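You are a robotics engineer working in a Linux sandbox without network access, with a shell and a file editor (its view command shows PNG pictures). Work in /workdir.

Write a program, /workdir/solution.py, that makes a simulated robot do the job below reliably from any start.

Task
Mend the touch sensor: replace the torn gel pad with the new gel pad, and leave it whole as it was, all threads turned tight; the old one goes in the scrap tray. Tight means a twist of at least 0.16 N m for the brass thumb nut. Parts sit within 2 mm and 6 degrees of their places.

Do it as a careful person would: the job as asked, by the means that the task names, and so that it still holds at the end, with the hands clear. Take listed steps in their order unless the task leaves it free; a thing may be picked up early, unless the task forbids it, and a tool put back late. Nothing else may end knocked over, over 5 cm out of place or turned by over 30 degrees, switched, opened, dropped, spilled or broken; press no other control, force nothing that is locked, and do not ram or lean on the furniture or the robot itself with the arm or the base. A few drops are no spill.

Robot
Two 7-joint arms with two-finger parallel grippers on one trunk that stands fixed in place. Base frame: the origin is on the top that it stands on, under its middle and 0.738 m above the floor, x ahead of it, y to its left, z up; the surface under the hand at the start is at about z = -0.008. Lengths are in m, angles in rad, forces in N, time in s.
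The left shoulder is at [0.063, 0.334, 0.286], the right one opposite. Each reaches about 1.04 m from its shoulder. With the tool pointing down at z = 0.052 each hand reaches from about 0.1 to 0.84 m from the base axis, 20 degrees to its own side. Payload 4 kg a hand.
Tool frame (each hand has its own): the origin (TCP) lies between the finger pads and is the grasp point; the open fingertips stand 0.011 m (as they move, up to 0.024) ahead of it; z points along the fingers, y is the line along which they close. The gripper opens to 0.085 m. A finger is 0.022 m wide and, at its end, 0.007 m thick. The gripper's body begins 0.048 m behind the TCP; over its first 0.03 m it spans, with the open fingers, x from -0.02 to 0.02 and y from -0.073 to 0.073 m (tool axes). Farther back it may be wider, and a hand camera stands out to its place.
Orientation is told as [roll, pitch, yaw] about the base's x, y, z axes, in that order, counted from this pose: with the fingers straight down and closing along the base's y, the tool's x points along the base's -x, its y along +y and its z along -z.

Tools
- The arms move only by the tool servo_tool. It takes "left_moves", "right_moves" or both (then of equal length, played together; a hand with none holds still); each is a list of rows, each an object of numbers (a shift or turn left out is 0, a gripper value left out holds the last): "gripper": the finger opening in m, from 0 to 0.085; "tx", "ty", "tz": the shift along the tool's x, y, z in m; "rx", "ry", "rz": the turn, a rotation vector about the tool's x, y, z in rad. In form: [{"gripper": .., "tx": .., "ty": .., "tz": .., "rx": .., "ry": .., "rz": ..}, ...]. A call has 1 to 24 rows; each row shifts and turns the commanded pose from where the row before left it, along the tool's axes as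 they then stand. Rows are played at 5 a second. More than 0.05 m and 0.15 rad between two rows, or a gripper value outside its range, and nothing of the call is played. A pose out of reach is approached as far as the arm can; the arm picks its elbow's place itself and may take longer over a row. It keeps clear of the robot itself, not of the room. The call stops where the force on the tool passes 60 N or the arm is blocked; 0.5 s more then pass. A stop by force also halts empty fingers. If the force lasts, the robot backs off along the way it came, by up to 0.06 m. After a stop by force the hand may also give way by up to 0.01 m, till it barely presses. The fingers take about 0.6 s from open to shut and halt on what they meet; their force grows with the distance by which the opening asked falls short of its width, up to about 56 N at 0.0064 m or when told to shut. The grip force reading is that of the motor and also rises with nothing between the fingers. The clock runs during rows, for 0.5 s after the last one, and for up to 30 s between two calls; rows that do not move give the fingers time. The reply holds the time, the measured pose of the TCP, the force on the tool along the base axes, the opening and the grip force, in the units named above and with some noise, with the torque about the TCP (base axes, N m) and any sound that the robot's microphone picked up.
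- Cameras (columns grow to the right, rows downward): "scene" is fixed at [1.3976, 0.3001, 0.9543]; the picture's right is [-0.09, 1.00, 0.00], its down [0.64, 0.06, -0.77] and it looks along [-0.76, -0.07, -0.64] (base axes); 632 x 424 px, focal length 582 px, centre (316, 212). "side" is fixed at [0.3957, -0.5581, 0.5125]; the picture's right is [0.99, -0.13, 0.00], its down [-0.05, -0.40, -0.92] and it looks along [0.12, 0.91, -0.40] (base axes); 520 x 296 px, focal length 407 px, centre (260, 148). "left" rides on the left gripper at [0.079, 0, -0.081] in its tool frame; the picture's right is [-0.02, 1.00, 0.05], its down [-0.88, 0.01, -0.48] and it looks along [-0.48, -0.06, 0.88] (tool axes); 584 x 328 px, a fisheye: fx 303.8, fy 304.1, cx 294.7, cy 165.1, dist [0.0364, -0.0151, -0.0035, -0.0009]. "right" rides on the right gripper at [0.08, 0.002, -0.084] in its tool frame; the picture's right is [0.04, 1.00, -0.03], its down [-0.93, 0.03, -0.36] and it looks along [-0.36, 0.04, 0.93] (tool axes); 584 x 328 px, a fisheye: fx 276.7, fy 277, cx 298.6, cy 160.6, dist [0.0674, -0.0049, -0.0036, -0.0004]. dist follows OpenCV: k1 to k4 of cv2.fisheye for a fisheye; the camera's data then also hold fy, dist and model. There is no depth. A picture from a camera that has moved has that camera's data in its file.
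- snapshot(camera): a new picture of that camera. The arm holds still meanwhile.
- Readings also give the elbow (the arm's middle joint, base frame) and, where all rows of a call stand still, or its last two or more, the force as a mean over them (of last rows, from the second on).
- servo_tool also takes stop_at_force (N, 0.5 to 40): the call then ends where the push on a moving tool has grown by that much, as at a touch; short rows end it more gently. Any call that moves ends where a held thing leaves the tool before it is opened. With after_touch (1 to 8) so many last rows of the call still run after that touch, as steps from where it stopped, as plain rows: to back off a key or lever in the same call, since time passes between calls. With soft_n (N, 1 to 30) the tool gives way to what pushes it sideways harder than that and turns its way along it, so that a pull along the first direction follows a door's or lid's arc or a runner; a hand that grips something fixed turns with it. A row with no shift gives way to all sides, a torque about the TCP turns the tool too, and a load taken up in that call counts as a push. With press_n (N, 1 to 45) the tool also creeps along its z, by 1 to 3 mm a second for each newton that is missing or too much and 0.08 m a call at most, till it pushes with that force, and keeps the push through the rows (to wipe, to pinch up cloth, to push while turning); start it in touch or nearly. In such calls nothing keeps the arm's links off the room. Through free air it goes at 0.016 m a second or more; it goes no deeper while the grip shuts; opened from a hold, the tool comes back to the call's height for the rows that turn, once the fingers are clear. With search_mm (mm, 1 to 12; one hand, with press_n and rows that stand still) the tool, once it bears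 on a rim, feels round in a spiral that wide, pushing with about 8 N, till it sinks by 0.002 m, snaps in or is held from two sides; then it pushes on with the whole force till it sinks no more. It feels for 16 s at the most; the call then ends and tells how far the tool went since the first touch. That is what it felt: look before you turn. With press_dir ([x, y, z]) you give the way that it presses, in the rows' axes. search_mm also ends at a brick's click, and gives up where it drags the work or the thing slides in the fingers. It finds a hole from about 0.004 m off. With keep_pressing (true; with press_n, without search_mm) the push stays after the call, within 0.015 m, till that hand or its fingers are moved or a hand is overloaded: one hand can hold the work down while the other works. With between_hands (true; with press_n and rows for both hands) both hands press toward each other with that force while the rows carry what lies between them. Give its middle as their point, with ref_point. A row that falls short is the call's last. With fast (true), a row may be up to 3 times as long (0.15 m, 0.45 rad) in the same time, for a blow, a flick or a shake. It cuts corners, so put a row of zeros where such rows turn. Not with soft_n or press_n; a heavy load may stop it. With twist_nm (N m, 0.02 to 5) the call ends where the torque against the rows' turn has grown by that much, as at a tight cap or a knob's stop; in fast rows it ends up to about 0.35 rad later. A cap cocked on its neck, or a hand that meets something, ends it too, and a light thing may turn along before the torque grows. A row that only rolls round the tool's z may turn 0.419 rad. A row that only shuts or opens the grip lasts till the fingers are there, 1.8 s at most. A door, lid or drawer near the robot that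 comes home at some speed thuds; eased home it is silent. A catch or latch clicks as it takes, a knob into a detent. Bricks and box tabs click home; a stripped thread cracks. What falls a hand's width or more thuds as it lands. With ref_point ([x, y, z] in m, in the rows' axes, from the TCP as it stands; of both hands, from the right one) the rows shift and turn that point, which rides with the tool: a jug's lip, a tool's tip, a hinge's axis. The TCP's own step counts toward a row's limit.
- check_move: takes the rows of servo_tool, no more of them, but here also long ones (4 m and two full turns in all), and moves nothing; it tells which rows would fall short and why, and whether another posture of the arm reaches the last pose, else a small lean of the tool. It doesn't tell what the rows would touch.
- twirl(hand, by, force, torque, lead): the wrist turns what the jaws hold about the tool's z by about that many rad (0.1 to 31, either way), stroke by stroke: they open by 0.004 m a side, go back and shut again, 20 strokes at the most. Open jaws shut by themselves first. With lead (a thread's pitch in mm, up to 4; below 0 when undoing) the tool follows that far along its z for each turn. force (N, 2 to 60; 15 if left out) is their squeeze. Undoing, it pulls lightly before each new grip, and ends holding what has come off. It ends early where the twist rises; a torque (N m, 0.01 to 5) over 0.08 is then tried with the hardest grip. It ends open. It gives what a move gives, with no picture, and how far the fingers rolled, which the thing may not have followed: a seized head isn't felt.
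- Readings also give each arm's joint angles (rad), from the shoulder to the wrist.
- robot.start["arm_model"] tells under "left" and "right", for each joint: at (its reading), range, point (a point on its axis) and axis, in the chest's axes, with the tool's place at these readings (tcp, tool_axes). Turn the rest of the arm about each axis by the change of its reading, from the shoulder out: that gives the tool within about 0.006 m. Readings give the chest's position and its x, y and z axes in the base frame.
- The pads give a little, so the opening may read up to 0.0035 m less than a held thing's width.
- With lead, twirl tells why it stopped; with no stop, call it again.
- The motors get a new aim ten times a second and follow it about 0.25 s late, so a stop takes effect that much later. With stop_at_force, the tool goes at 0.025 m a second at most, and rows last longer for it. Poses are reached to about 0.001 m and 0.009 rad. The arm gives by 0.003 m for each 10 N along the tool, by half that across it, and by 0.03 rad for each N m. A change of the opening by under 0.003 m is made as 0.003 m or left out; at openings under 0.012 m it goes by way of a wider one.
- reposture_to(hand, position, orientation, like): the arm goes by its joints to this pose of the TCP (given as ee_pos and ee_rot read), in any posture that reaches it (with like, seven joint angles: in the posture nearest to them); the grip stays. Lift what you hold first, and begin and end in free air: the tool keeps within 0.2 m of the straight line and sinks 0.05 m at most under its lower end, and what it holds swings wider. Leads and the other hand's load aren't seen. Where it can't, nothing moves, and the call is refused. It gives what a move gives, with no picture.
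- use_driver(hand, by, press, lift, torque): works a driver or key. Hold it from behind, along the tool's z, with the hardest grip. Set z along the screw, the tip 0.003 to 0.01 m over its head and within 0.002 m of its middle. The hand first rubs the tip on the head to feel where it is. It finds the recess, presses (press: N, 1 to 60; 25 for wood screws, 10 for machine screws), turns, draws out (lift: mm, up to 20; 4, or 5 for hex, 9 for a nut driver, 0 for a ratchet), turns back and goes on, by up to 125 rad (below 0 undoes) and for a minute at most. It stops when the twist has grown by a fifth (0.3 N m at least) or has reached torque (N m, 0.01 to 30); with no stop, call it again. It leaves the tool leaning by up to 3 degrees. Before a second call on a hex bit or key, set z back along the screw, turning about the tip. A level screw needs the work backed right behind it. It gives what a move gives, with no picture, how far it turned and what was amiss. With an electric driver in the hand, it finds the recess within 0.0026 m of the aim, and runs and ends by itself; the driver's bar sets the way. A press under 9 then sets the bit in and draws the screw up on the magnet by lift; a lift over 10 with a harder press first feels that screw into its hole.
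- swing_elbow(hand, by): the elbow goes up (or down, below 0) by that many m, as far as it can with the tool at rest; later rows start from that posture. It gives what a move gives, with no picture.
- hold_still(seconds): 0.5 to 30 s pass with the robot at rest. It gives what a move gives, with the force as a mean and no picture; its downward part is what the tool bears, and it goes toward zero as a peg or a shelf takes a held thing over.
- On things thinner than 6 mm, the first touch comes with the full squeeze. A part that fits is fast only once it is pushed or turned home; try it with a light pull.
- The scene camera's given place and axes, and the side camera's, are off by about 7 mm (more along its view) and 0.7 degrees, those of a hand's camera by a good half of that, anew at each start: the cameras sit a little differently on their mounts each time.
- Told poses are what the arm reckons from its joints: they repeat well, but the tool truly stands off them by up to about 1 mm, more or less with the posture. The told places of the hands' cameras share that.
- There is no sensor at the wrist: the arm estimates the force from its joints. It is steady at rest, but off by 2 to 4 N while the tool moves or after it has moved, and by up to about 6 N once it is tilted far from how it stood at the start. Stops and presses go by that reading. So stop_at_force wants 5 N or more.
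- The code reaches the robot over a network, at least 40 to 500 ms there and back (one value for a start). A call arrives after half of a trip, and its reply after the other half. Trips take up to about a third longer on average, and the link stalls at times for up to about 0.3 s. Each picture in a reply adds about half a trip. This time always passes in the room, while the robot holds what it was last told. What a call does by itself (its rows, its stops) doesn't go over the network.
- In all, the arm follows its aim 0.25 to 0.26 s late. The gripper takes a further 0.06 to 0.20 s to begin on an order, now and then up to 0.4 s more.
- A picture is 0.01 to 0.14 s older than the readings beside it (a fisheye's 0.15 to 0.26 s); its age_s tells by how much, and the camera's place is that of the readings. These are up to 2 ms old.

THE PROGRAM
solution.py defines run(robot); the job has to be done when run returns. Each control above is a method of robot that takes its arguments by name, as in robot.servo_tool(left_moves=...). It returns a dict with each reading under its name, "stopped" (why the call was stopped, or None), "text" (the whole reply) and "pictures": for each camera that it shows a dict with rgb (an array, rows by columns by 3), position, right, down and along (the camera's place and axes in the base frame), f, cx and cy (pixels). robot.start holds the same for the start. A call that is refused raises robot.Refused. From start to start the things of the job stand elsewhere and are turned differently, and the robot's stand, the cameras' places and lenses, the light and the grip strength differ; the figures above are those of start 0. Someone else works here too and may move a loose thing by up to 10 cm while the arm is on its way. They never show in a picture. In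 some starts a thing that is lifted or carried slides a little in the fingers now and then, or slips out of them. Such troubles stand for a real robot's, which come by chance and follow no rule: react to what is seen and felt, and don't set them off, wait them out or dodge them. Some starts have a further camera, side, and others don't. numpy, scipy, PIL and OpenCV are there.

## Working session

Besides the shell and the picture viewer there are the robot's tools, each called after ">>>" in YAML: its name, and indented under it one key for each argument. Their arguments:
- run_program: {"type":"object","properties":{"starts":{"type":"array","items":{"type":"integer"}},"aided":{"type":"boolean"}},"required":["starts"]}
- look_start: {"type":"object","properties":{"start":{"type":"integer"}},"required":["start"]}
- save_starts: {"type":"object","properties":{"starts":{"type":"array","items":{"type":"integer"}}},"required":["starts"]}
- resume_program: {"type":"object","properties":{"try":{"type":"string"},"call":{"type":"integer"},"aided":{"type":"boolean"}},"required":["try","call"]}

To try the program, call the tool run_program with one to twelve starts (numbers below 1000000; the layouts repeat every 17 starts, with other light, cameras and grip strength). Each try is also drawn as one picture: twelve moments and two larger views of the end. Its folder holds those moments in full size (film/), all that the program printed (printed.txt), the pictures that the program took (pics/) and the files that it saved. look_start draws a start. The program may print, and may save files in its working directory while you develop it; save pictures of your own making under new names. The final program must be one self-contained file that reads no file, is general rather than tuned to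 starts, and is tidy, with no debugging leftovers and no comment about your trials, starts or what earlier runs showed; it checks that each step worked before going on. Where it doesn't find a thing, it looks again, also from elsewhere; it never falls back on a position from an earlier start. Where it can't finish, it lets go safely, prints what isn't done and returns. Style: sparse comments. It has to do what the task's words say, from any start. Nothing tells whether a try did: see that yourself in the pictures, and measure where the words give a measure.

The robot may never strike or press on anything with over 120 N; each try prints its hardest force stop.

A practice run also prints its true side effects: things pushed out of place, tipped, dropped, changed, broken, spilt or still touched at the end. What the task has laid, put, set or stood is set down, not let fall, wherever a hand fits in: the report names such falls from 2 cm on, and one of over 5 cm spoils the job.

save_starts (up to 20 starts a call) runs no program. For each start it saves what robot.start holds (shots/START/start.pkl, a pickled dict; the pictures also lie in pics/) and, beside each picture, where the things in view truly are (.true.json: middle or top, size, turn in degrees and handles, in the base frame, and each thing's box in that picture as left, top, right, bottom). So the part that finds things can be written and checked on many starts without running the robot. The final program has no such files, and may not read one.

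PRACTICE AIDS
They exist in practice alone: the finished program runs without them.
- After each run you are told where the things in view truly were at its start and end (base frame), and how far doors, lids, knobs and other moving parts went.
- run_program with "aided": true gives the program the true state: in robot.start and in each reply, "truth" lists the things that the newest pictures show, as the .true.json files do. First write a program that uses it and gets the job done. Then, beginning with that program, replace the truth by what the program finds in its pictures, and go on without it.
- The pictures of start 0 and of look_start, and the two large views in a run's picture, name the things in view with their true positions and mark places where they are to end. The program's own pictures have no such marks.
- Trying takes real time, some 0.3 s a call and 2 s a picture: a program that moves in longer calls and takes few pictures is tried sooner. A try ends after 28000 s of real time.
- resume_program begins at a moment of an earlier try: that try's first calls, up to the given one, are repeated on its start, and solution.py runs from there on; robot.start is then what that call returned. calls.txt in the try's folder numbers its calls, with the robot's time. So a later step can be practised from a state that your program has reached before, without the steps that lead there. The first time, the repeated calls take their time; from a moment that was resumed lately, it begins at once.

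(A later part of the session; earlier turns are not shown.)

View /tmp/a.png

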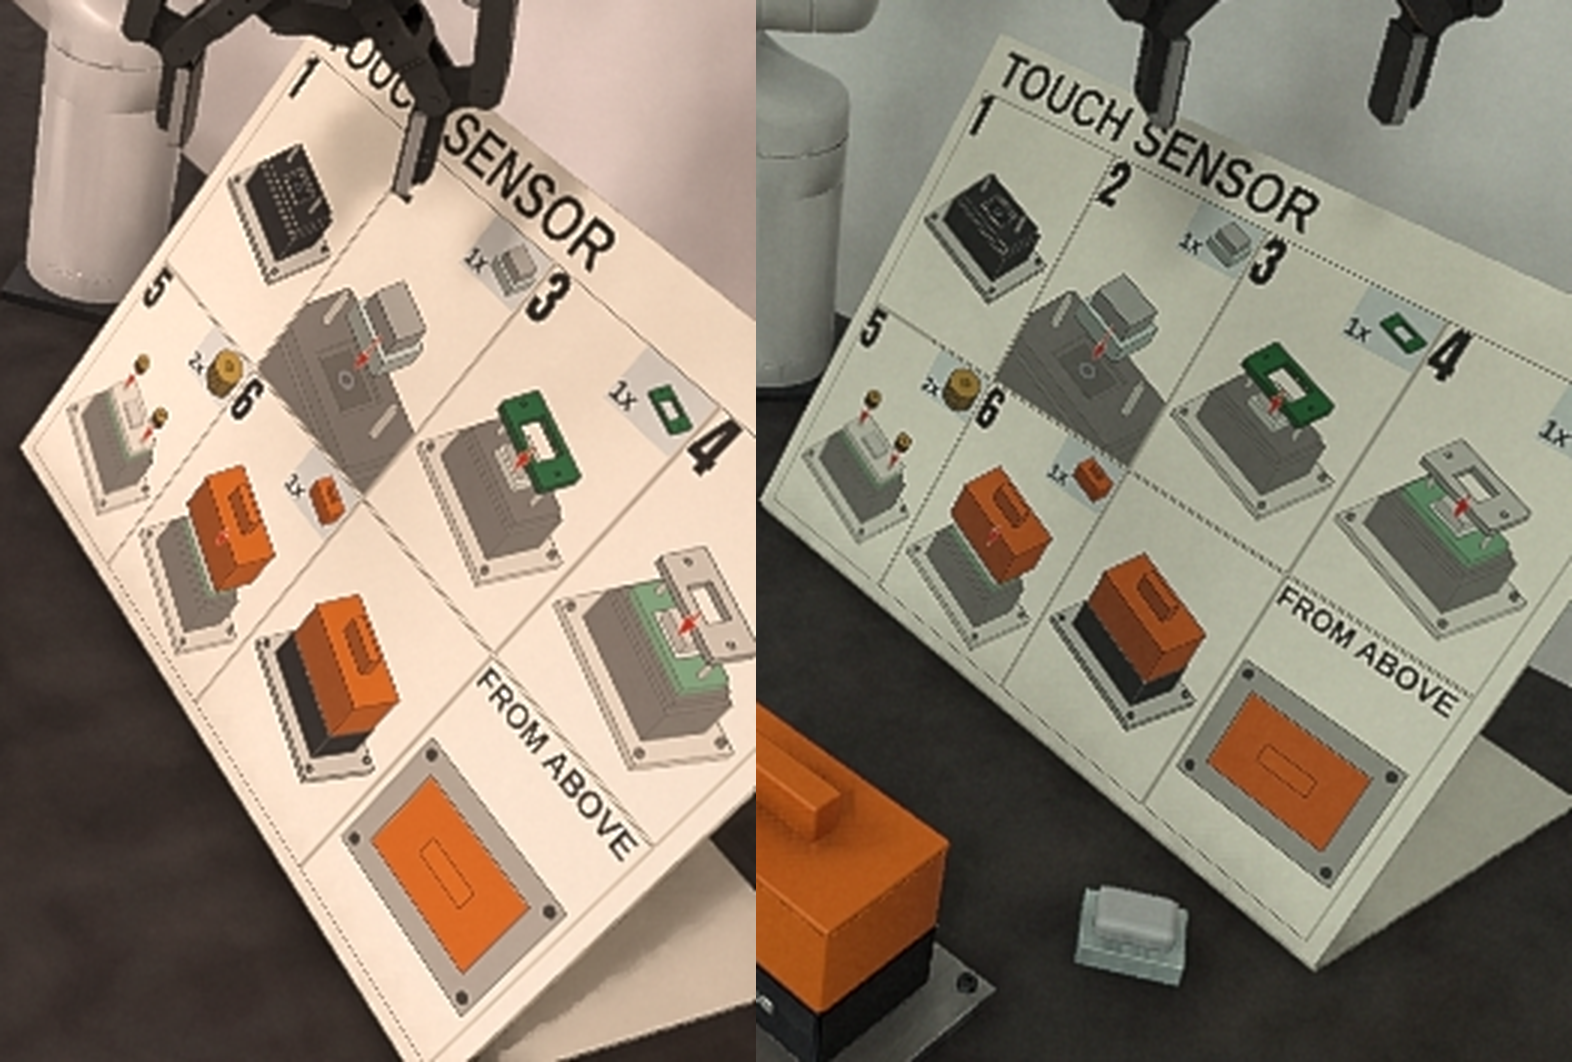

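```bash
cd /workdir; python -c "
from PIL import Image
W=Image.new('RGB',(584*3,330*3))
for j,s in enumerate([2,11,15]):
  for i,c in enumerate(['left','right','side']): W.paste(Image.open(f'shots/{s}/pics/000_{c}.png'),(584*i,330*j))
W.save('/tmp/a.png')
import pickle, numpy as np
np.set_printoptions(precision=4,suppress=True)
from scipy.spatial.transform import Rotation as Ro
for s in range(17):
    d=pickle.load(open(f'shots/{s}/start.pkl','rb'))
    for h in ['left','right']:
        p=d['pictures'][h]; R=Ro.from_euler('xyz',d[h+'_ee_rot']).as_matrix()@np.diag([-1,1,-1])
        print(s,h,p['rgb'].shape,p['f'],R.T@(p['position']-d[h+'_ee_pos']),R.T@p['along'],d[h+'_joint angles'], d['chest position'])
"
```

```text
0 left (328, 584, 3) 303.8 [ 0.0796  0.0001 -0.0822] [-0.48   -0.056   0.8755] [0.599, 0.377, 1.292, 1.447, -0.36, 1.587, -2.475] [0.0, -0.0001, 0.2857]
0 right (328, 584, 3) 276.7 [ 0.0806  0.0014 -0.0857] [-0.359   0.0385  0.9325] [0.778, 0.318, 0.003, 1.363, -0.002, 1.461, 2.367] [0.0, -0.0001, 0.2857]
1 left (328, 584, 3) 313.2 [ 0.0845  0.0034 -0.0838] [-0.4213  0.0644  0.9046] [-0.3, 0.183, 0.401, 1.574, -0.072, 1.398, -2.433] [-0.0001, -0.0, 0.2859]
1 right (328, 584, 3) 280.6 [ 0.0791  0.0009 -0.0841] [-0.3784  0.0153  0.9255] [0.843, 0.393, -0.002, 1.162, 0.0, 1.587, 2.297] [-0.0001, -0.0, 0.2859]
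2 left (328, 584, 3) 308.2 [ 0.0821 -0.0013 -0.0815] [-0.3817  0.0383  0.9235] [0.042, 0.314, -0.588, 1.403, 0.173, 1.475, 2.519] [-0.0002, -0.0001, 0.2857]
2 right (328, 584, 3) 296.0 [ 0.0802 -0.0056 -0.0855] [-0.3954  0.0574  0.9167] [-0.344, 0.291, -0.97, 1.449, 0.239, 1.525, 2.525] [-0.0002, -0.0001, 0.2857]
3 left (328, 584, 3) 280.6 [ 0.081   0.0019 -0.0847] [-0.4023  0.07    0.9129] [0.384, 0.274, 1.025, 1.421, -0.232, 1.574, -2.52] [0.0001, 0.0002, 0.2858]
3 right (328, 584, 3) 285.3 [ 0.0832 -0.0032 -0.0819] [-0.4912  0.0043  0.8711] [0.815, 0.347, 0.024, 1.365, -0.009, 1.431, 2.351] [0.0001, 0.0002, 0.2858]
4 left (328, 584, 3) 315.5 [ 0.0817 -0.0035 -0.0819] [-0.35   -0.0513  0.9353] [0.302, 0.197, 0.904, 1.698, -0.161, 1.321, -2.508] [-0.0, -0.0001, 0.2859]
4 right (328, 584, 3) 280.2 [ 0.0774  0.0054 -0.0837] [-0.4048 -0.0652  0.912 ] [0.929, 0.468, 0.042, 1.176, -0.016, 1.497, 2.251] [-0.0, -0.0001, 0.2859]
5 left (328, 584, 3) 316.0 [ 0.0831  0.0032 -0.0808] [-0.4274 -0.0158  0.9039] [-0.171, 0.442, 0.614, 1.328, -0.251, 1.449, -2.372] [-0.0, -0.0001, 0.2857]
5 right (328, 584, 3) 301.6 [ 0.0832 -0.0037 -0.0853] [-0.4477 -0.0565  0.8924] [0.826, 0.365, 0.014, 1.33, -0.005, 1.447, 2.332] [-0.0, -0.0001, 0.2857]
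6 left (328, 584, 3) 306.8 [ 0.0837  0.0031 -0.0856] [-0.389  -0.0064  0.9212] [0.443, 0.314, 0.986, 1.635, -0.267, 1.339, -2.559] [-0.0001, -0.0001, 0.2859]
6 right (328, 584, 3) 292.2 [ 0.0827 -0.004  -0.0827] [-0.3588  0.0654  0.9311] [0.695, 0.316, -0.093, 1.475, 0.03, 1.353, 2.354] [-0.0001, -0.0001, 0.2859]
7 left (328, 584, 3) 286.9 [ 0.0747 -0.0003 -0.08  ] [-0.4951  0.0597  0.8668] [-0.274, 0.361, 0.44, 1.484, -0.157, 1.333, -2.417] [0.0, 0.0, 0.2857]
7 right (328, 584, 3) 282.6 [ 0.0812 -0.002  -0.0844] [-0.3904 -0.0142  0.9205] [0.915, 0.469, 0.045, 1.351, -0.021, 1.319, 2.274] [0.0, 0.0, 0.2857]
8 left (328, 584, 3) 286.3 [ 0.0798  0.0057 -0.0836] [-0.4425 -0.0105  0.8967] [0.424, 0.237, 1.009, 1.436, -0.201, 1.574, -2.571] [0.0, -0.0, 0.2858]
8 right (328, 584, 3) 293.3 [ 0.0784  0.0017 -0.082 ] [-0.4367 -0.0116  0.8995] [0.887, 0.449, 0.0, 1.21, 0.0, 1.484, 2.255] [0.0, -0.0, 0.2858]
9 left (328, 584, 3) 309.6 [ 0.079   0.0027 -0.0856] [-0.4074 -0.0196  0.913 ] [-0.099, 0.293, 0.607, 1.443, -0.166, 1.456, -2.435] [0.0001, 0.0, 0.2859]
9 right (328, 584, 3) 293.9 [ 0.0816 -0.0001 -0.0806] [-0.354   0.0476  0.9341] [0.899, 0.471, 0.003, 1.274, -0.002, 1.396, 2.244] [0.0001, 0.0, 0.2859]
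10 left (328, 584, 3) 293.1 [ 0.0818 -0.0006 -0.0849] [-0.4715 -0.0457  0.8807] [-0.017, 0.124, 0.571, 1.691, -0.068, 1.347, -2.541] [-0.0001, -0.0001, 0.2856]
10 right (328, 584, 3) 289.1 [ 0.0843  0.0054 -0.0854] [-0.4251  0.0046  0.9052] [0.819, 0.36, 0.012, 1.344, -0.005, 1.438, 2.335] [-0.0001, -0.0001, 0.2856]
11 left (328, 584, 3) 308.1 [ 0.0798  0.0037 -0.0793] [-0.504  -0.0615  0.8615] [0.752, 0.616, -0.044, 0.789, 0.024, 1.735, 2.356] [-0.0, 0.0002, 0.2858]
11 right (328, 584, 3) 286.9 [ 0.0781  0.0023 -0.0831] [-0.4881 -0.0513  0.8713] [-0.058, 0.042, 0.365, 1.665, -0.016, 1.438, -2.721] [-0.0, 0.0002, 0.2858]
12 left (328, 584, 3) 288.7 [ 0.0745  0.0063 -0.0802] [-0.3965 -0.0069  0.918 ] [0.201, 0.365, 0.852, 1.321, -0.271, 1.573, -2.525] [-0.0001, -0.0001, 0.2859]
12 right (328, 584, 3) 302.1 [ 0.0844  0.0041 -0.0823] [-0.441  -0.0392  0.8966] [0.808, 0.358, 0.003, 1.388, -0.002, 1.396, 2.34] [-0.0001, -0.0001, 0.2859]
13 left (328, 584, 3) 300.7 [ 0.0768  0.0045 -0.0823] [-0.4771  0.0416  0.8779] [-0.51, 0.326, 0.243, 1.428, -0.079, 1.398, -2.388] [-0.0001, 0.0, 0.2857]
13 right (328, 584, 3) 278.8 [ 0.0805 -0.0034 -0.0851] [-0.3576 -0.0406  0.933 ] [0.885, 0.475, -0.045, 1.025, 0.021, 1.644, 2.218] [-0.0001, 0.0, 0.2857]
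14 left (328, 584, 3) 304.5 [ 0.0775  0.0014 -0.0794] [-0.3671  0.0406  0.9294] [1.515, -0.426, 0.969, 1.724, 0.353, 1.665, 2.581] [-0.0, 0.0001, 0.2857]
14 right (328, 584, 3) 294.7 [ 0.0797  0.0058 -0.0807] [-0.3716  0.0199  0.9282] [0.792, 0.346, -0.003, 1.4, 0.002, 1.396, 2.347] [-0.0, 0.0001, 0.2857]
15 left (328, 584, 3) 289.8 [ 0.078  -0.001  -0.0814] [-0.504  -0.0166  0.8636] [1.773, -0.611, 1.244, 1.726, 0.576, 1.625, 2.583] [-0.0001, 0.0001, 0.2858]
15 right (328, 584, 3) 285.2 [ 0.0852 -0.0017 -0.0842] [-0.359  -0.0539  0.9318] [0.696, 0.325, -0.086, 1.524, 0.03, 1.295, 2.356] [-0.0001, 0.0001, 0.2858]
16 left (328, 584, 3) 287.9 [ 0.0808  0.0038 -0.0786] [-0.4839 -0.0386  0.8743] [1.984, -0.524, 1.442, 1.607, 0.52, 1.602, 2.599] [0.0003, -0.0, 0.2855]
16 right (328, 584, 3) 275.2 [ 0.0839  0.0033 -0.0832] [-0.413  -0.0652  0.9084] [0.815, 0.363, -0.003, 1.157, 0.002, 1.621, 2.323] [0.0003, -0.0, 0.2855]
```

View /tmp/a.png

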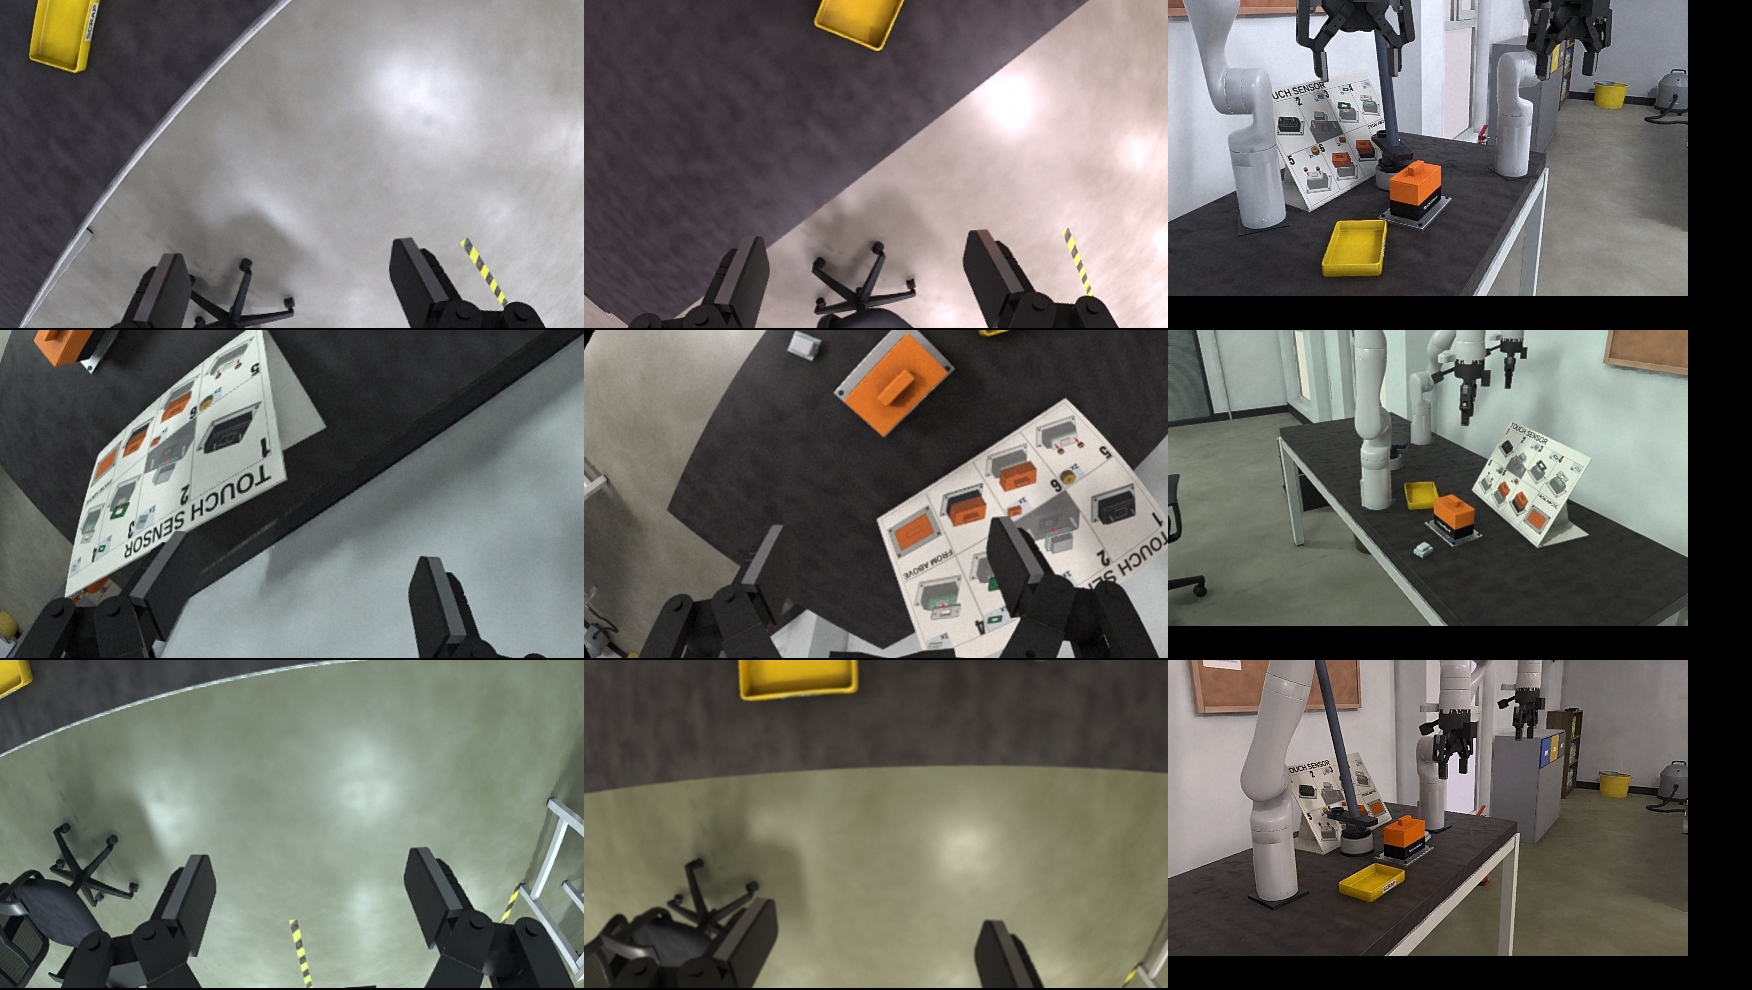

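```bash
mkdir -p /workdir/dev; cd /workdir; cat > dev/xlib.py <<'EOF'
import numpy as np, pickle, time, json
from scipy.spatial.transform import Rotation as Rot
R0=np.diag([-1.,1,-1])
np.set_printoptions(precision=4,suppress=True,linewidth=200)
def down(yaw): return Rot.from_euler('z',yaw).as_matrix()@R0
class Arm:
    def __init__(s,robot,hand):
        s.r=robot; s.h=hand; s.take(robot.start); s.n=0
    def take(s,d):
        s.d=d; s.p=np.array(d[s.h+'_ee_pos']); s.R=Rot.from_euler('xyz',d[s.h+'_ee_rot']).as_matrix()@R0
        s.gap=d[s.h+'_finger_gap']; s.F=np.array(d[s.h+'_contact_force'])
        return d
    def show(s,tag):
        d=s.d
        extra=[l for l in d['text'].split('\n') if not l.startswith(('left_','right_','chest','t:'))]
        print(tag,'t',d['t'],s.p,d[s.h+'_ee_rot'],'F',s.F,'M',d[s.h+'_moment'],'gap',s.gap,d[s.h+'_grasp_force'],'q7',d[s.h+'_joint angles'][6],d['stopped'],list(d.get('pictures',{})),extra)
    def servo(s,rows,tag='',**k):
        d=s.take(s.r.servo_tool(**{s.h+'_moves':rows},**k)); s.show(tag); return d
    def go(s,p,R=None,grip=None,step=0.04,hold=0,tag='go',**k):
        p=np.array(p,float)
        if R is None: R=s.R
        while True:
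            rv=Rot.from_matrix(s.R.T@R).as_rotvec(); dp=p-s.p
            n=max(1,int(np.ceil(max(np.linalg.norm(dp)/step,np.linalg.norm(rv)/0.14))))
            rows=[]; Rc=s.R.copy()
            for i in range(min(n,24-hold)):
                t=Rc.T@dp/n
                rows.append(dict(zip(['tx','ty','tz','rx','ry','rz'],map(float,[*t,*(rv/n)]))))
                Rc=Rc@Rot.from_rotvec(rv/n).as_matrix()
            if grip is not None: rows[0]['gripper']=grip
            d=s.servo(rows+[{'tx':0.}]*hold,tag+' '+str(p),**k)
            if n<=24-hold or d['stopped']: return d
    def grip(s,g): return s.servo([{'gripper':g},{'tx':0.},{'tx':0.}],'grip')
    def snap(s,name,cam=None):
        d=s.r.snapshot(camera=cam or s.h)
        pickle.dump(d,open(name+'.pkl','wb'))
        print('snap',name,[k for k in d])
        t=d.get('truth')
        if t:
            for x in (t['things'] if isinstance(t,dict) else t): print('    ',x)
        return d
def things(d):
    t=d['truth']; t=t['things'] if isinstance(t,dict) else t
    return {x['name']:x for x in t if 'centre' in x}
EOF
cat > dev/x1.py <<'EOF'
def run(robot):
    print(robot.start['truth'])
    T=things(robot.start)
    a=Arm(robot,'left')
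    h=T['dust hood']; c=np.array(h['centre']); yaw=np.radians(h['yaw'])-np.pi; top=h['foot_top_z'][1]
    u=np.array([np.cos(yaw),np.sin(yaw),0]); v=np.array([-u[1],u[0],0])
    R=down(yaw)
    a.go([c[0],c[1]+0.05,0.36],R)
    print(a.d['text'])
    a.go([c[0],c[1],0.25],R,hold=2); a.snap('s1')
    a.go([c[0],c[1],0.25],R,hold=2)
    a.go([c[0],c[1],top+0.05],R,hold=2); a.snap('s2')
    a.go([c[0],c[1],top+0.008],R,grip=0.04,hold=2); a.snap('s3')
    a.grip(0.0); a.snap('s4')
    a.go(a.p+[0,0,0.01],R,step=0.002,hold=3)
    a.go(a.p+[0,0,0.07],R,step=0.01,hold=3); a.snap('s5','side')
    q=c+0.13*v-0.02*u
    a.go([q[0],q[1],a.p[2]],R)
    a.go([q[0],q[1],top+0.008-0.047+0.01],R)
    a.go(a.p-[0,0,0.02],R,step=0.002,stop_at_force=6)
    a.grip(0.05)
    a.go(a.p+[0,0,0.12],R)
    a.go([c[0],c[1],0.19],R,grip=0.085,hold=2); a.snap('s6'); a.snap('s6b','side'); a.snap('s6c','scene')
    a.go([c[0],c[1],0.12],R,hold=2); a.snap('s7')
    q=c+0.05*u
    a.go([q[0],q[1],0.12],R,hold=2); a.snap('s8')
    R2=down(yaw+np.pi/2)
    a.go([c[0],c[1],0.12],R2,hold=2); a.snap('s9')
    R2=down(yaw-np.pi/2)
    a.go([c[0],c[1],0.12],R,hold=2)
    a.go([c[0],c[1],0.12],R2,hold=2); a.snap('s10')
    R3=R2@Rot.from_euler('y',-0.6).as_matrix()
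    q=c+0.03*v
    a.go([q[0],q[1],0.12],R3,hold=2); a.snap('s11')
    a.go([q[0],q[1],0.15],R,hold=2)
EOF
cat dev/xlib.py dev/x1.py > solution.py
```

```text
(no output)
```

>>> run_program:
  starts: [1]
  aided: true

```text
start 1: the program ran to its end; ended at 52 s after 34 calls; force stops 0; side effects: none; picture: runs/002_start1/film.png
truly, at the start (base frame, m): new gel pad middle [0.652, 0.484, 0.007], turned 101.0 degrees; dust hood middle [0.554, 0.3, 0.078], turned 48.0 degrees; scrap tray top [0.421, 0.086, -0.002], turned 47.0 degrees; leaflet middle [0.385, 0.497, 0.132], turned 57.0 degrees; scrap tray middle [0.421, 0.086, 0.008], turned 47.0 degrees
truly, at the end (base frame, m): new gel pad middle [0.652, 0.484, 0.007], turned 101.0 degrees; light ring middle [0.554, 0.3, 0.057], turned 48.0 degrees; clamp plate middle [0.554, 0.3, 0.065], turned 48.0 degrees; brass thumb nut middle [0.527, 0.27, 0.077], turned -130.0 degrees; brass thumb nut middle [0.582, 0.331, 0.078], turned -14.0 degrees; dust hood middle [0.664, 0.227, 0.029], turned 48.0 degrees; torn gel pad middle [0.554, 0.3, 0.061], turned 48.0 degrees; scrap tray top [0.421, 0.086, -0.002], turned 47.0 degrees; scrap tray middle [0.421, 0.086, 0.008], turned 47.0 degrees; leaflet middle [0.385, 0.497, 0.132], turned 57.0 degrees
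 48.0, 'tilt': 0, 'foot_top_z': [-0.006, 0.064]}
     {'name': 'torn gel pad', 'centre': [0.554, 0.3, 0.061], 'size': [0.045, 0.035, 0.025], 'yaw': 48.0, 'tilt': 0, 'foot_top_z': [0.049, 0.073]}
     {'name': 'scrap tray', 'top': [0.421, 0.086, -0.002], 'size': [0.135, 0.098], 'yaw': 47.0}
     {'name': 'leaflet', 'centre': [0.385, 0.497, 0.132], 'size': [0.435, 0.199, 0.275], 'yaw': 57.0, 'tilt': 0, 'foot_top_z': [-0.006, 0.269]}
     {'name': 'scrap tray', 'centre': [0.421, 0.086, 0.008], 'size': [0.151, 0.115, 0.028], 'yaw': 47.0, 'tilt': 0, 'foot_top_z': [-0.006, 0.022]}
go [0.5763 0.2799 0.12  ] t 48.5 [0.5771 0.2802 0.1201] [-0.004, -0.599, 2.41] F [-2.2 -0.6 -1.7] M [0.08, -0.08, -0.22] gap 0.0852 0.1 q7 0.326 None [] ["left joints allow a turn about the tool's z of: [2.967, -3.665]"]
snap s11 ['stopped', 'text', 'taken', 'truth', 'pictures']
     {'name': 'new gel pad', 'centre': [0.652, 0.484, 0.007], 'size': [0.045, 0.035, 0.025], 'yaw': 101.0, 'tilt': 0, 'foot_top_z': [-0.006, 0.019]}
     {'name': 'light ring', 'centre': [0.554, 0.3, 0.057], 'size': [0.103, 0.053, 0.009], 'yaw': 48.0, 'tilt': 0, 'foot_top_z': [0.052, 0.061]}
     {'name': 'clamp plate', 'centre': [0.554, 0.3, 0.065], 'size': [0.103, 0.053, 0.008], 'yaw': 48.0, 'tilt': 0, 'foot_top_z': [0.061, 0.069]}
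     {'name': 'brass thumb nut', 'centre': [0.527, 0.27, 0.077], 'size': [0.023, 0.023, 0.015], 'yaw': -130.0, 'tilt': 0, 'foot_top_z': [0.07, 0.085]}
     {'name': 'brass thumb nut', 'centre': [0.582, 0.331, 0.078], 'size': [0.023, 0.023, 0.015], 'yaw': -14.0, 'tilt': 0, 'foot_top_z': [0.07, 0.086]}
     {'name': 'dust hood', 'centre': [0.664, 0.227, 0.029], 'size': [0.122, 0.072, 0.07], 'yaw': 48.0, 'tilt': 0, 'foot_top_z': [-0.006, 0.064]}
     {'name': 'torn gel pad', 'centre': [0.554, 0.3, 0.061], 'size': [0.045, 0.035, 0.025], 'yaw': 48.0, 'tilt': 0, 'foot_top_z': [0.049, 0.073]}
     {'name': 'scrap tray', 'top': [0.421, 0.086, -0.002], 'size': [0.135, 0.098], 'yaw': 47.0}
     {'name': 'scrap tray', 'centre': [0.421, 0.086, 0.008], 'size': [0.151, 0.115, 0.028], 'yaw': 47.0, 'tilt': 0, 'foot_top_z': [-0.006, 0.022]}
     {'name': 'leaflet', 'centre': [0.385, 0.497, 0.132], 'size': [0.435, 0.199, 0.275], 'yaw': 57.0, 'tilt': 0, 'foot_top_z': [-0.006, 0.269]}
go [0.5763 0.2799 0.15  ] t 52.3 [0.5759 0.2798 0.1496] [0.0, 0.002, -2.306] F [-1.4  0.3  0.5] M [-0.1, -0.04, -0.09] gap 0.0852 0.1 q7 -1.007 None [] ["left joints allow a turn about the tool's z of: [4.712, -2.618]"]
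```

```bash
cd /workdir/runs/002_start1; ls . pics film; grep -v "^     {" printed.txt | cut -c1-330; head -5 calls.txt | cut -c1-300; python -c "
from PIL import Image
import glob
fs=sorted(glob.glob('pics/*.png'))[4:]
print(fs)
W=Image.new('RGB',(584*3,330*5))
for i,f in enumerate(fs): W.paste(Image.open(f),(584*(i%3),330*(i//3)))
W.save('/tmp/a.png')"
```

```text
.:
calls.txt
film
film.png
pics
printed.txt
s1.pkl
s10.pkl
s11.pkl
s2.pkl
s3.pkl
s4.pkl
s5.pkl
s6.pkl
s6b.pkl
s6c.pkl
s7.pkl
s8.pkl
s9.pkl
solution.py

film:
00_0s.png
01_6s.png
02_11s.png
03_19s.png
04_25s.png
05_31s.png
06_31s.png
07_32s.png
08_39s.png
09_46s.png
10_52s.png
11_52s.png

pics:
000_left.json
000_left.png
000_right.json
000_right.png
000_scene.json
000_scene.png
000_side.json
000_side.png
004_left.json
004_left.png
007_left.json
007_left.png
010_left.json
010_left.png
012_left.json
012_left.png
016_side.json
016_side.png
025_left.json
025_left.png
026_side.json
026_side.png
027_scene.json
027_scene.png
029_left.json
029_left.png
031_left.json
031_left.png
034_left.json
034_left.png
038_left.json
038_left.png
040_left.json
040_left.png
[{'name': 'new gel pad', 'centre': [0.652, 0.484, 0.007], 'size': [0.045, 0.035, 0.025], 'yaw': 101.0, 'tilt': 0, 'foot_top_z': [-0.006, 0.019]}, {'name': 'dust hood', 'centre': [0.554, 0.3, 0.078], 'size': [0.122, 0.072, 0.07], 'yaw': 48.0, 'tilt': 0, 'foot_top_z': [0.043, 0.113]}, {'name': 'scrap tray', 'top': [0.421, 0.086, -
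go [0.554 0.35  0.36 ] t 4.0 [0.5545 0.3501 0.3604] [-0.007, 0.002, -2.309] F [-2.3  0.2  1.5] M [-0.13, -0.16, 0.01] gap 0.0852 0.1 q7 -0.82 None [] ["left joints allow a turn about the tool's z of: [4.538, -2.443]"]
t: 4.0
left_ee_pos: [0.5545, 0.3501, 0.3604]
left_ee_rot: [-0.007, 0.002, -2.309]
left_contact_force: [-2.3, 0.2, 1.5]
left_moment: [-0.13, -0.16, 0.01]
left_finger_gap: 0.0852
left_grasp_force: 0.1
left_joint angles: [-0.087, 0.449, -0.086, 1.108, 0.042, 1.588, -0.82]
left_elbow: [0.2409, 0.3512, 0.6651]
right_ee_pos: [0.3751, 0.0264, 0.3696]
right_ee_rot: [0.0, 0.0, 0.0]
right_contact_force: [0.1, 0.0, 0.1]
right_moment: [0.01, 0.0, 0.0]
right_finger_gap: 0.0852
right_grasp_force: 0.0
right_joint angles: [0.843, 0.393, -0.002, 1.162, 0.0, 1.585, 2.297]
right_elbow: [0.1711, -0.2132, 0.6751]
left joints allow a turn about the tool's z of: [4.538, -2.443]
chest position: [-0.0001, -0.0, 0.2859]
chest axes: [[1.0, 0.0, 0.0], [0.0, 1.0, 0.0], [0.0, 0.0, 1.0]]
go [0.554 0.3   0.25 ] t 5.9 [0.5545 0.299  0.2505] [0.005, -0.002, -2.297] F [-0.1  2.1  1.3] M [-0.25, 0.06, 0.07] gap 0.0852 0.1 q7 -0.937 None [] ["left joints allow a turn about the tool's z of: [4.712, -2.793]"]
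snap s1 ['stopped', 'text', 'taken', 'truth', 'pictures']
go [0.554 0.3   0.25 ] t 7.5 [0.5535 0.3001 0.2498] [0.007, -0.002, -2.305] F [-0.3  1.   1.1] M [-0.16, 0.04, 0.0] gap 0.0852 0.1 q7 -0.927 None [] ["left joints allow a turn about the tool's z of: [4.712, -2.793]"]
go [0.554 0.3   0.163] t 9.2 [0.5539 0.301  0.1631] [0.0, 0.0, -2.306] F [-1.7 -0.6  1.1] M [-0.05, -0.13, 0.0] gap 0.0852 0.1 q7 -0.956 None [] ["left joints allow a turn about the tool's z of: [4.887, -2.793]"]
snap s2 ['stopped', 'text', 'taken', 'truth', 'pictures']
go [0.554 0.3   0.121] t 11.0 [0.5542 0.3    0.1203] [-0.007, 0.003, -2.305] F [-1.4 -0.7  1.7] M [0.05, -0.15, 0.0] gap 0.0404 0.2 q7 -0.969 None [] ["left joints allow a turn about the tool's z of: [4.887, -2.793]"]
snap s3 ['stopped', 'text', 'taken', 'truth', 'pictures']
grip t 12.9 [0.5543 0.3001 0.1206] [-0.005, 0.003, -2.304] F [-1.4 -0.7  2. ] M [0.07, -0.15, -0.08] gap 0.0164 47.1 q7 -0.969 None [] ["left joints allow a turn about the tool's z of: [4.887, -2.793]"]
snap s4 ['stopped', 'text', 'taken', 'truth', 'pictures']
go [0.5543 0.3001 0.1306] t 15.5 [0.5544 0.3    0.1311] [-0.002, -0.003, -2.304] F [-1.1  0.8 -2.2] M [-0.18, -0.12, -0.11] gap 0.0164 47.1 q7 -0.958 None [] ["left joints allow a turn about the tool's z of: [4.887, -2.793]", 'heard: pop']
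go [0.5544 0.3    0.2011] t 18.6 [0.5538 0.3    0.2002] [0.005, 0.004, -2.304] F [-2.1 -0.2 -1.5] M [0.12, -0.25, -0.05] gap 0.0164 46.4 q7 -0.946 None [] ["left joints allow a turn about the tool's z of: [4.887, -2.793]"]
snap s5 ['stopped', 'text', 'taken', 'truth', 'pictures']
go [0.664  0.2279 0.2002] t 21.1 [0.6643 0.2287 0.2   ] [-0.002, 0.001, -2.302] F [-2.9 -1.9  0.1] M [0.27, -0.35, 0.1] gap 0.0164 46.4 q7 -1.038 None [] ["left joints allow a turn about the tool's z of: [4.538, -2.269]"]
go [0.664  0.2279 0.084 ] t 22.5 [0.6642 0.2277 0.085 ] [-0.002, 0.001, -2.302] F [-2.2  0.9 -2.4] M [-0.09, -0.25, 0.01] gap 0.0164 47.5 q7 -1.066 None [] ["left joints allow a turn about the tool's z of: [4.538, -2.443]"]
go [0.6642 0.2277 0.065 ] t 25.1 [0.6644 0.2275 0.0729] [0.002, -0.003, -2.302] F [-2.1  0.   1.2] M [0.08, -0.22, -0.04] gap 0.0164 47.0 q7 -1.061 stopped in row 9 (left hand): the force on the tool changed by as much as was asked; the commanded pose now lies on the row's line, as far along as the tool got [] ["left joints allo
grip t 27.6 [0.6644 0.2275 0.0728] [0.002, -0.003, -2.302] F [-1.9  0.   1. ] M [0.01, -0.23, -0.05] gap 0.0504 0.1 q7 -1.061 None [] ["left joints allow a turn about the tool's z of: [4.538, -2.443]"]
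go [0.6644 0.2275 0.1928] t 28.8 [0.6639 0.227  0.1927] [0.002, -0.002, -2.302] F [-2.1 -1.9  0. ] M [0.22, -0.16, -0.02] gap 0.0504 0.0 q7 -1.047 None [] ["left joints allow a turn about the tool's z of: [4.538, -2.269]"]
go [0.554 0.3   0.19 ] t 30.7 [0.5545 0.3001 0.1904] [-0.003, 0.005, -2.313] F [-0.6 -1.6  0.7] M [0.24, -0.09, -0.1] gap 0.0852 0.0 q7 -0.946 None [] ["left joints allow a turn about the tool's z of: [4.712, -2.793]"]
snap s6 ['stopped', 'text', 'taken', 'truth', 'pictures']
snap s6b ['stopped', 'text', 'taken', 'truth', 'pictures']
snap s6c ['stopped', 'text', 'taken', 'truth', 'pictures']
go [0.554 0.3   0.12 ] t 33.1 [0.5538 0.2999 0.1199] [-0.001, -0.005, -2.304] F [-1.  -0.9  1.6] M [0.05, -0.03, 0.04] gap 0.0852 0.0 q7 -0.965 None [] ["left joints allow a turn about the tool's z of: [4.887, -2.793]"]
snap s7 ['stopped', 'text', 'taken', 'truth', 'pictures']
go [0.5205 0.2628 0.12  ] t 35.0 [0.5203 0.2632 0.1194] [0.005, -0.002, -2.3] F [ 0.1 -0.2  0.4] M [0.1, -0.06, -0.05] gap 0.0852 0.0 q7 -1.052 None [] ["left joints allow a turn about the tool's z of: [5.061, -2.618]"]
snap s8 ['stopped', 'text', 'taken', 'truth', 'pictures']
go [0.554 0.3   0.12 ] t 38.7 [0.5543 0.2997 0.1207] [0.003, 0.004, -0.731] F [-1.6 -1.5  1.2] M [0.09, -0.26, -0.02] gap 0.0852 0.1 q7 -2.274 None [] ["left joints allow a turn about the tool's z of: [6.283, -1.222]"]
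snap s9 ['stopped', 'text', 'taken', 'truth', 'pictures']
go [0.554 0.3   0.12 ] t 42.5 [0.554  0.2994 0.1191] [-0.002, 0.004, -2.306] F [-1.5 -0.5 -0.3] M [0.07, -0.1, -0.03] gap 0.0852 0.0 q7 -0.976 None [] ["left joints allow a turn about the tool's z of: [4.887, -2.793]"]
go [0.554 0.3   0.12 ] t 46.0 [0.554  0.2999 0.1207] [0.007, 0.0, 2.41] F [-1.8 -1.1  0.5] M [0.11, -0.24, -0.02] gap 0.0852 0.2 q7 0.332 None [] ["left joints allow a turn about the tool's z of: [3.316, -4.363]"]
snap s10 ['stopped', 'text', 'taken', 'truth', 'pictures']
go [0.5763 0.2799 0.12  ] t 48.5 [0.5771 0.2802 0.1201] [-0.004, -0.599, 2.41] F [-2.2 -0.6 -1.7] M [0.08, -0.08, -0.22] gap 0.0852 0.1 q7 0.326 None [] ["left joints allow a turn about the tool's z of: [2.967, -3.665]"]
snap s11 ['stopped', 'text', 'taken', 'truth', 'pictures']
go [0.5763 0.2799 0.15  ] t 52.3 [0.5759 0.2798 0.1496] [0.0, 0.002, -2.306] F [-1.4  0.3  0.5] M [-0.1, -0.04, -0.09] gap 0.0852 0.1 q7 -1.007 None [] ["left joints allow a turn about the tool's z of: [4.712, -2.618]"]
1 4.0 s servo_tool
2 5.9 s servo_tool
3 6.1 s snapshot
4 7.5 s servo_tool
5 9.2 s servo_tool
['pics/004_left.png', 'pics/007_left.png', 'pics/010_left.png', 'pics/012_left.png', 'pics/016_side.png', 'pics/025_left.png', 'pics/026_side.png', 'pics/027_scene.png', 'pics/029_left.png', 'pics/031_left.png', 'pics/034_left.png', 'pics/038_left.png', 'pics/040_left.png']
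```

View /tmp/a.png

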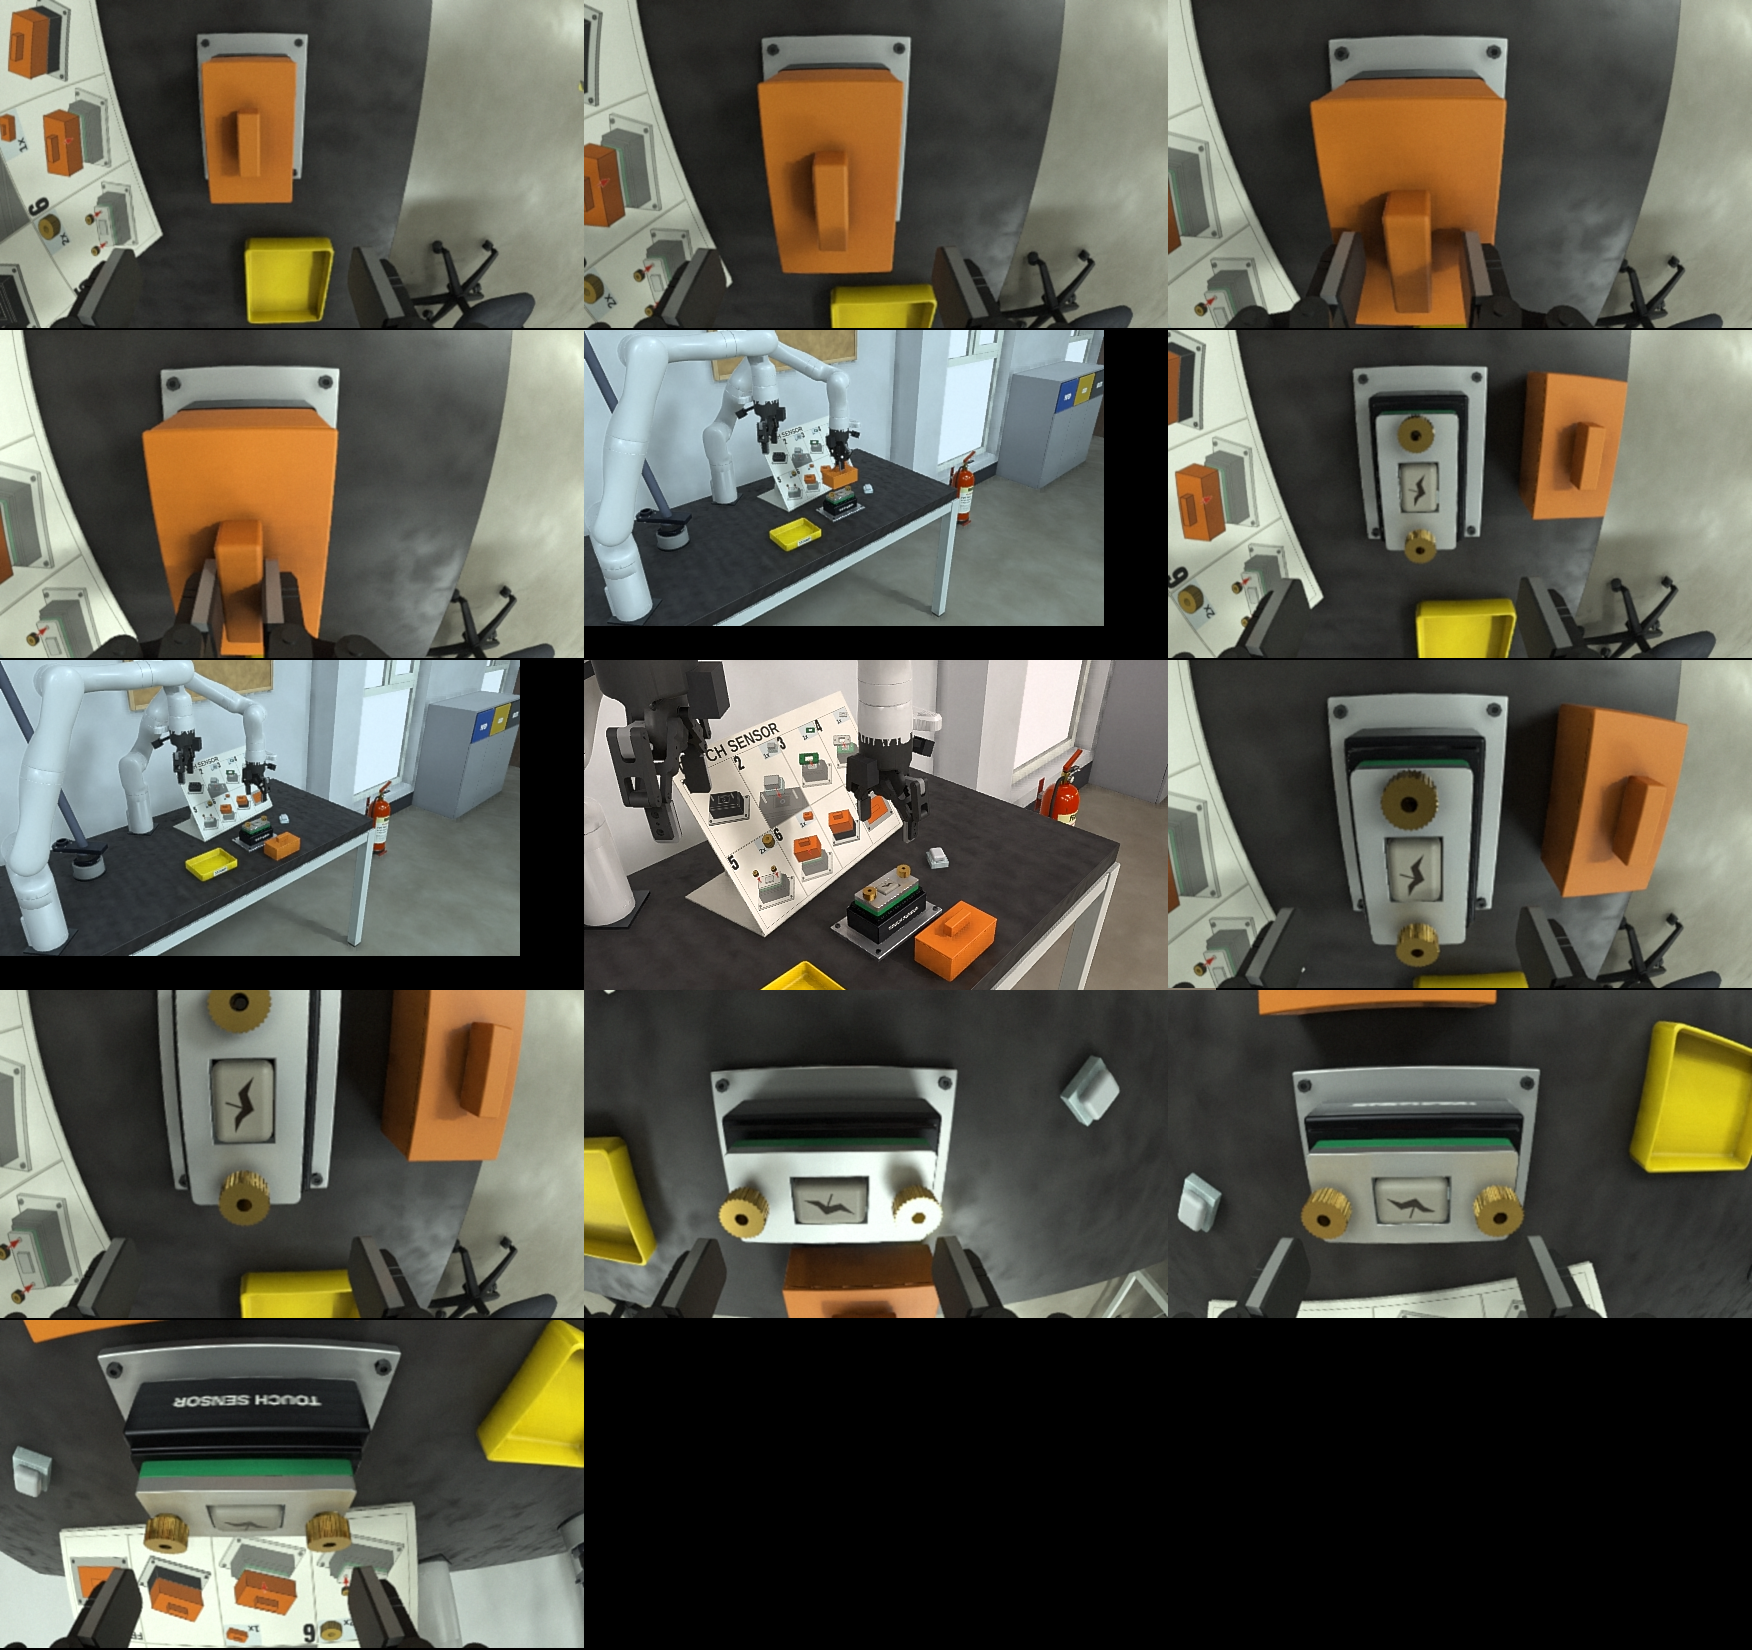

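```bash
cd /workdir; tail -3 runs/002_start1/calls.txt; python - <<'EOF'
import re
s=open('dev/xlib.py').read()
s=s.replace("('left_','right_','chest','t:')","('left_','right_','chest','t:','left joints','right joints')")
s=s.replace("""        print('snap',name,[k for k in d])
        t=d.get('truth')
        if t:
            for x in (t['things'] if isinstance(t,dict) else t): print('    ',x)
""","""        print('snap',name)
        for x in d.get('truth') or []:
            if any(w in x['name'] for w in s.watch): print('    ',x['name'],x.get('centre'),x['yaw'],x.get('tilt'),x.get('foot_top_z'))
""").replace("s.n=0","s.n=0; s.watch=[]").replace(",list(d.get('pictures',{}))","")
s+='''
def tip(g):
    return 0.011+0.05715*(np.sqrt(1-(g/0.1143-0.096)**2)-0.7627)
'''
open('dev/xlib.py','w').write(s)
EOF
cat > dev/x2.py <<'EOF'
def run(robot):
    a=Arm(robot,'left'); a.watch=['nut']
    c=np.array([0.5543,0.3003,0]); yaw=np.radians(48)-np.pi; z0=-0.006
    u=np.array([np.cos(yaw),np.sin(yaw),0]); v=np.array([-u[1],u[0],0]); Z=np.array([0,0,1.])
    R=down(yaw)
    q=c-0.13*u+0.03*v
    a.go(q+0.15*Z,R)
    for g in (0.0,0.053,0.085):
        a.go(q+0.028*Z,R,grip=g,hold=3)
        a.go(q+0.0*Z,R,step=0.002,stop_at_force=6)
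        print('touch',g,a.p[2]-z0,tip(g))
        a.go(q+0.035*Z,R)
    a.go(q+0.14*Z,R)
    for i,sg in enumerate((-1,1)):
        n=c+sg*0.041*u
        a.go(n+0.14*Z,R,grip=0.036)
        a.go(n+(0.0735+0.0243)*Z,R,step=0.02,hold=1)
        a.snap(f'n{i}a')
        for k in range(6):
            d=a.take(robot.twirl(hand='left',by=-6.28 if (i==0 and k<2) else -31,lead=-1.0 if i==0 else -1.5,force=30)); a.show('twirl')
            print([ (k,v_) for k,v_ in d.items() if not k.startswith(('left_','right_','chest','text'))])
            a.snap(f'n{i}b{k}')
            if a.gap<0.024: break
        a.go(a.p+0.03*Z,step=0.01,hold=1); a.snap(f'n{i}c')
        q=c-0.13*u+(0.03+0.06*i)*v
        a.go(q+a.p[2]*Z,R)
        a.go(q+0.035*Z,R); a.snap(f'n{i}d')
        a.go(q+0.01*Z,R,step=0.002,stop_at_force=6)
        a.grip(0.04)
        a.go(q+0.14*Z,R); a.snap(f'n{i}e')
    a.go(c+0.12*Z,R,grip=0.075,hold=1); a.snap('p0')
EOF
cat dev/xlib.py dev/x2.py > solution.py
cat > dev/mont.py <<'EOF'
import sys,glob
from PIL import Image, ImageDraw
fs=sys.argv[1:]
n=3
W=Image.new('RGB',(584*n,330*((len(fs)+n-1)//n)))
for i,f in enumerate(fs):
    im=Image.open(f).convert('RGB'); ImageDraw.Draw(im).text((3,3),f[-30:],fill=(255,0,255)); W.paste(im,(584*(i%n),330*(i//n)))
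W.save('/tmp/a.png')
EOF
```

```text
32 48.5 s servo_tool
33 48.7 s snapshot
34 52.3 s servo_tool
```

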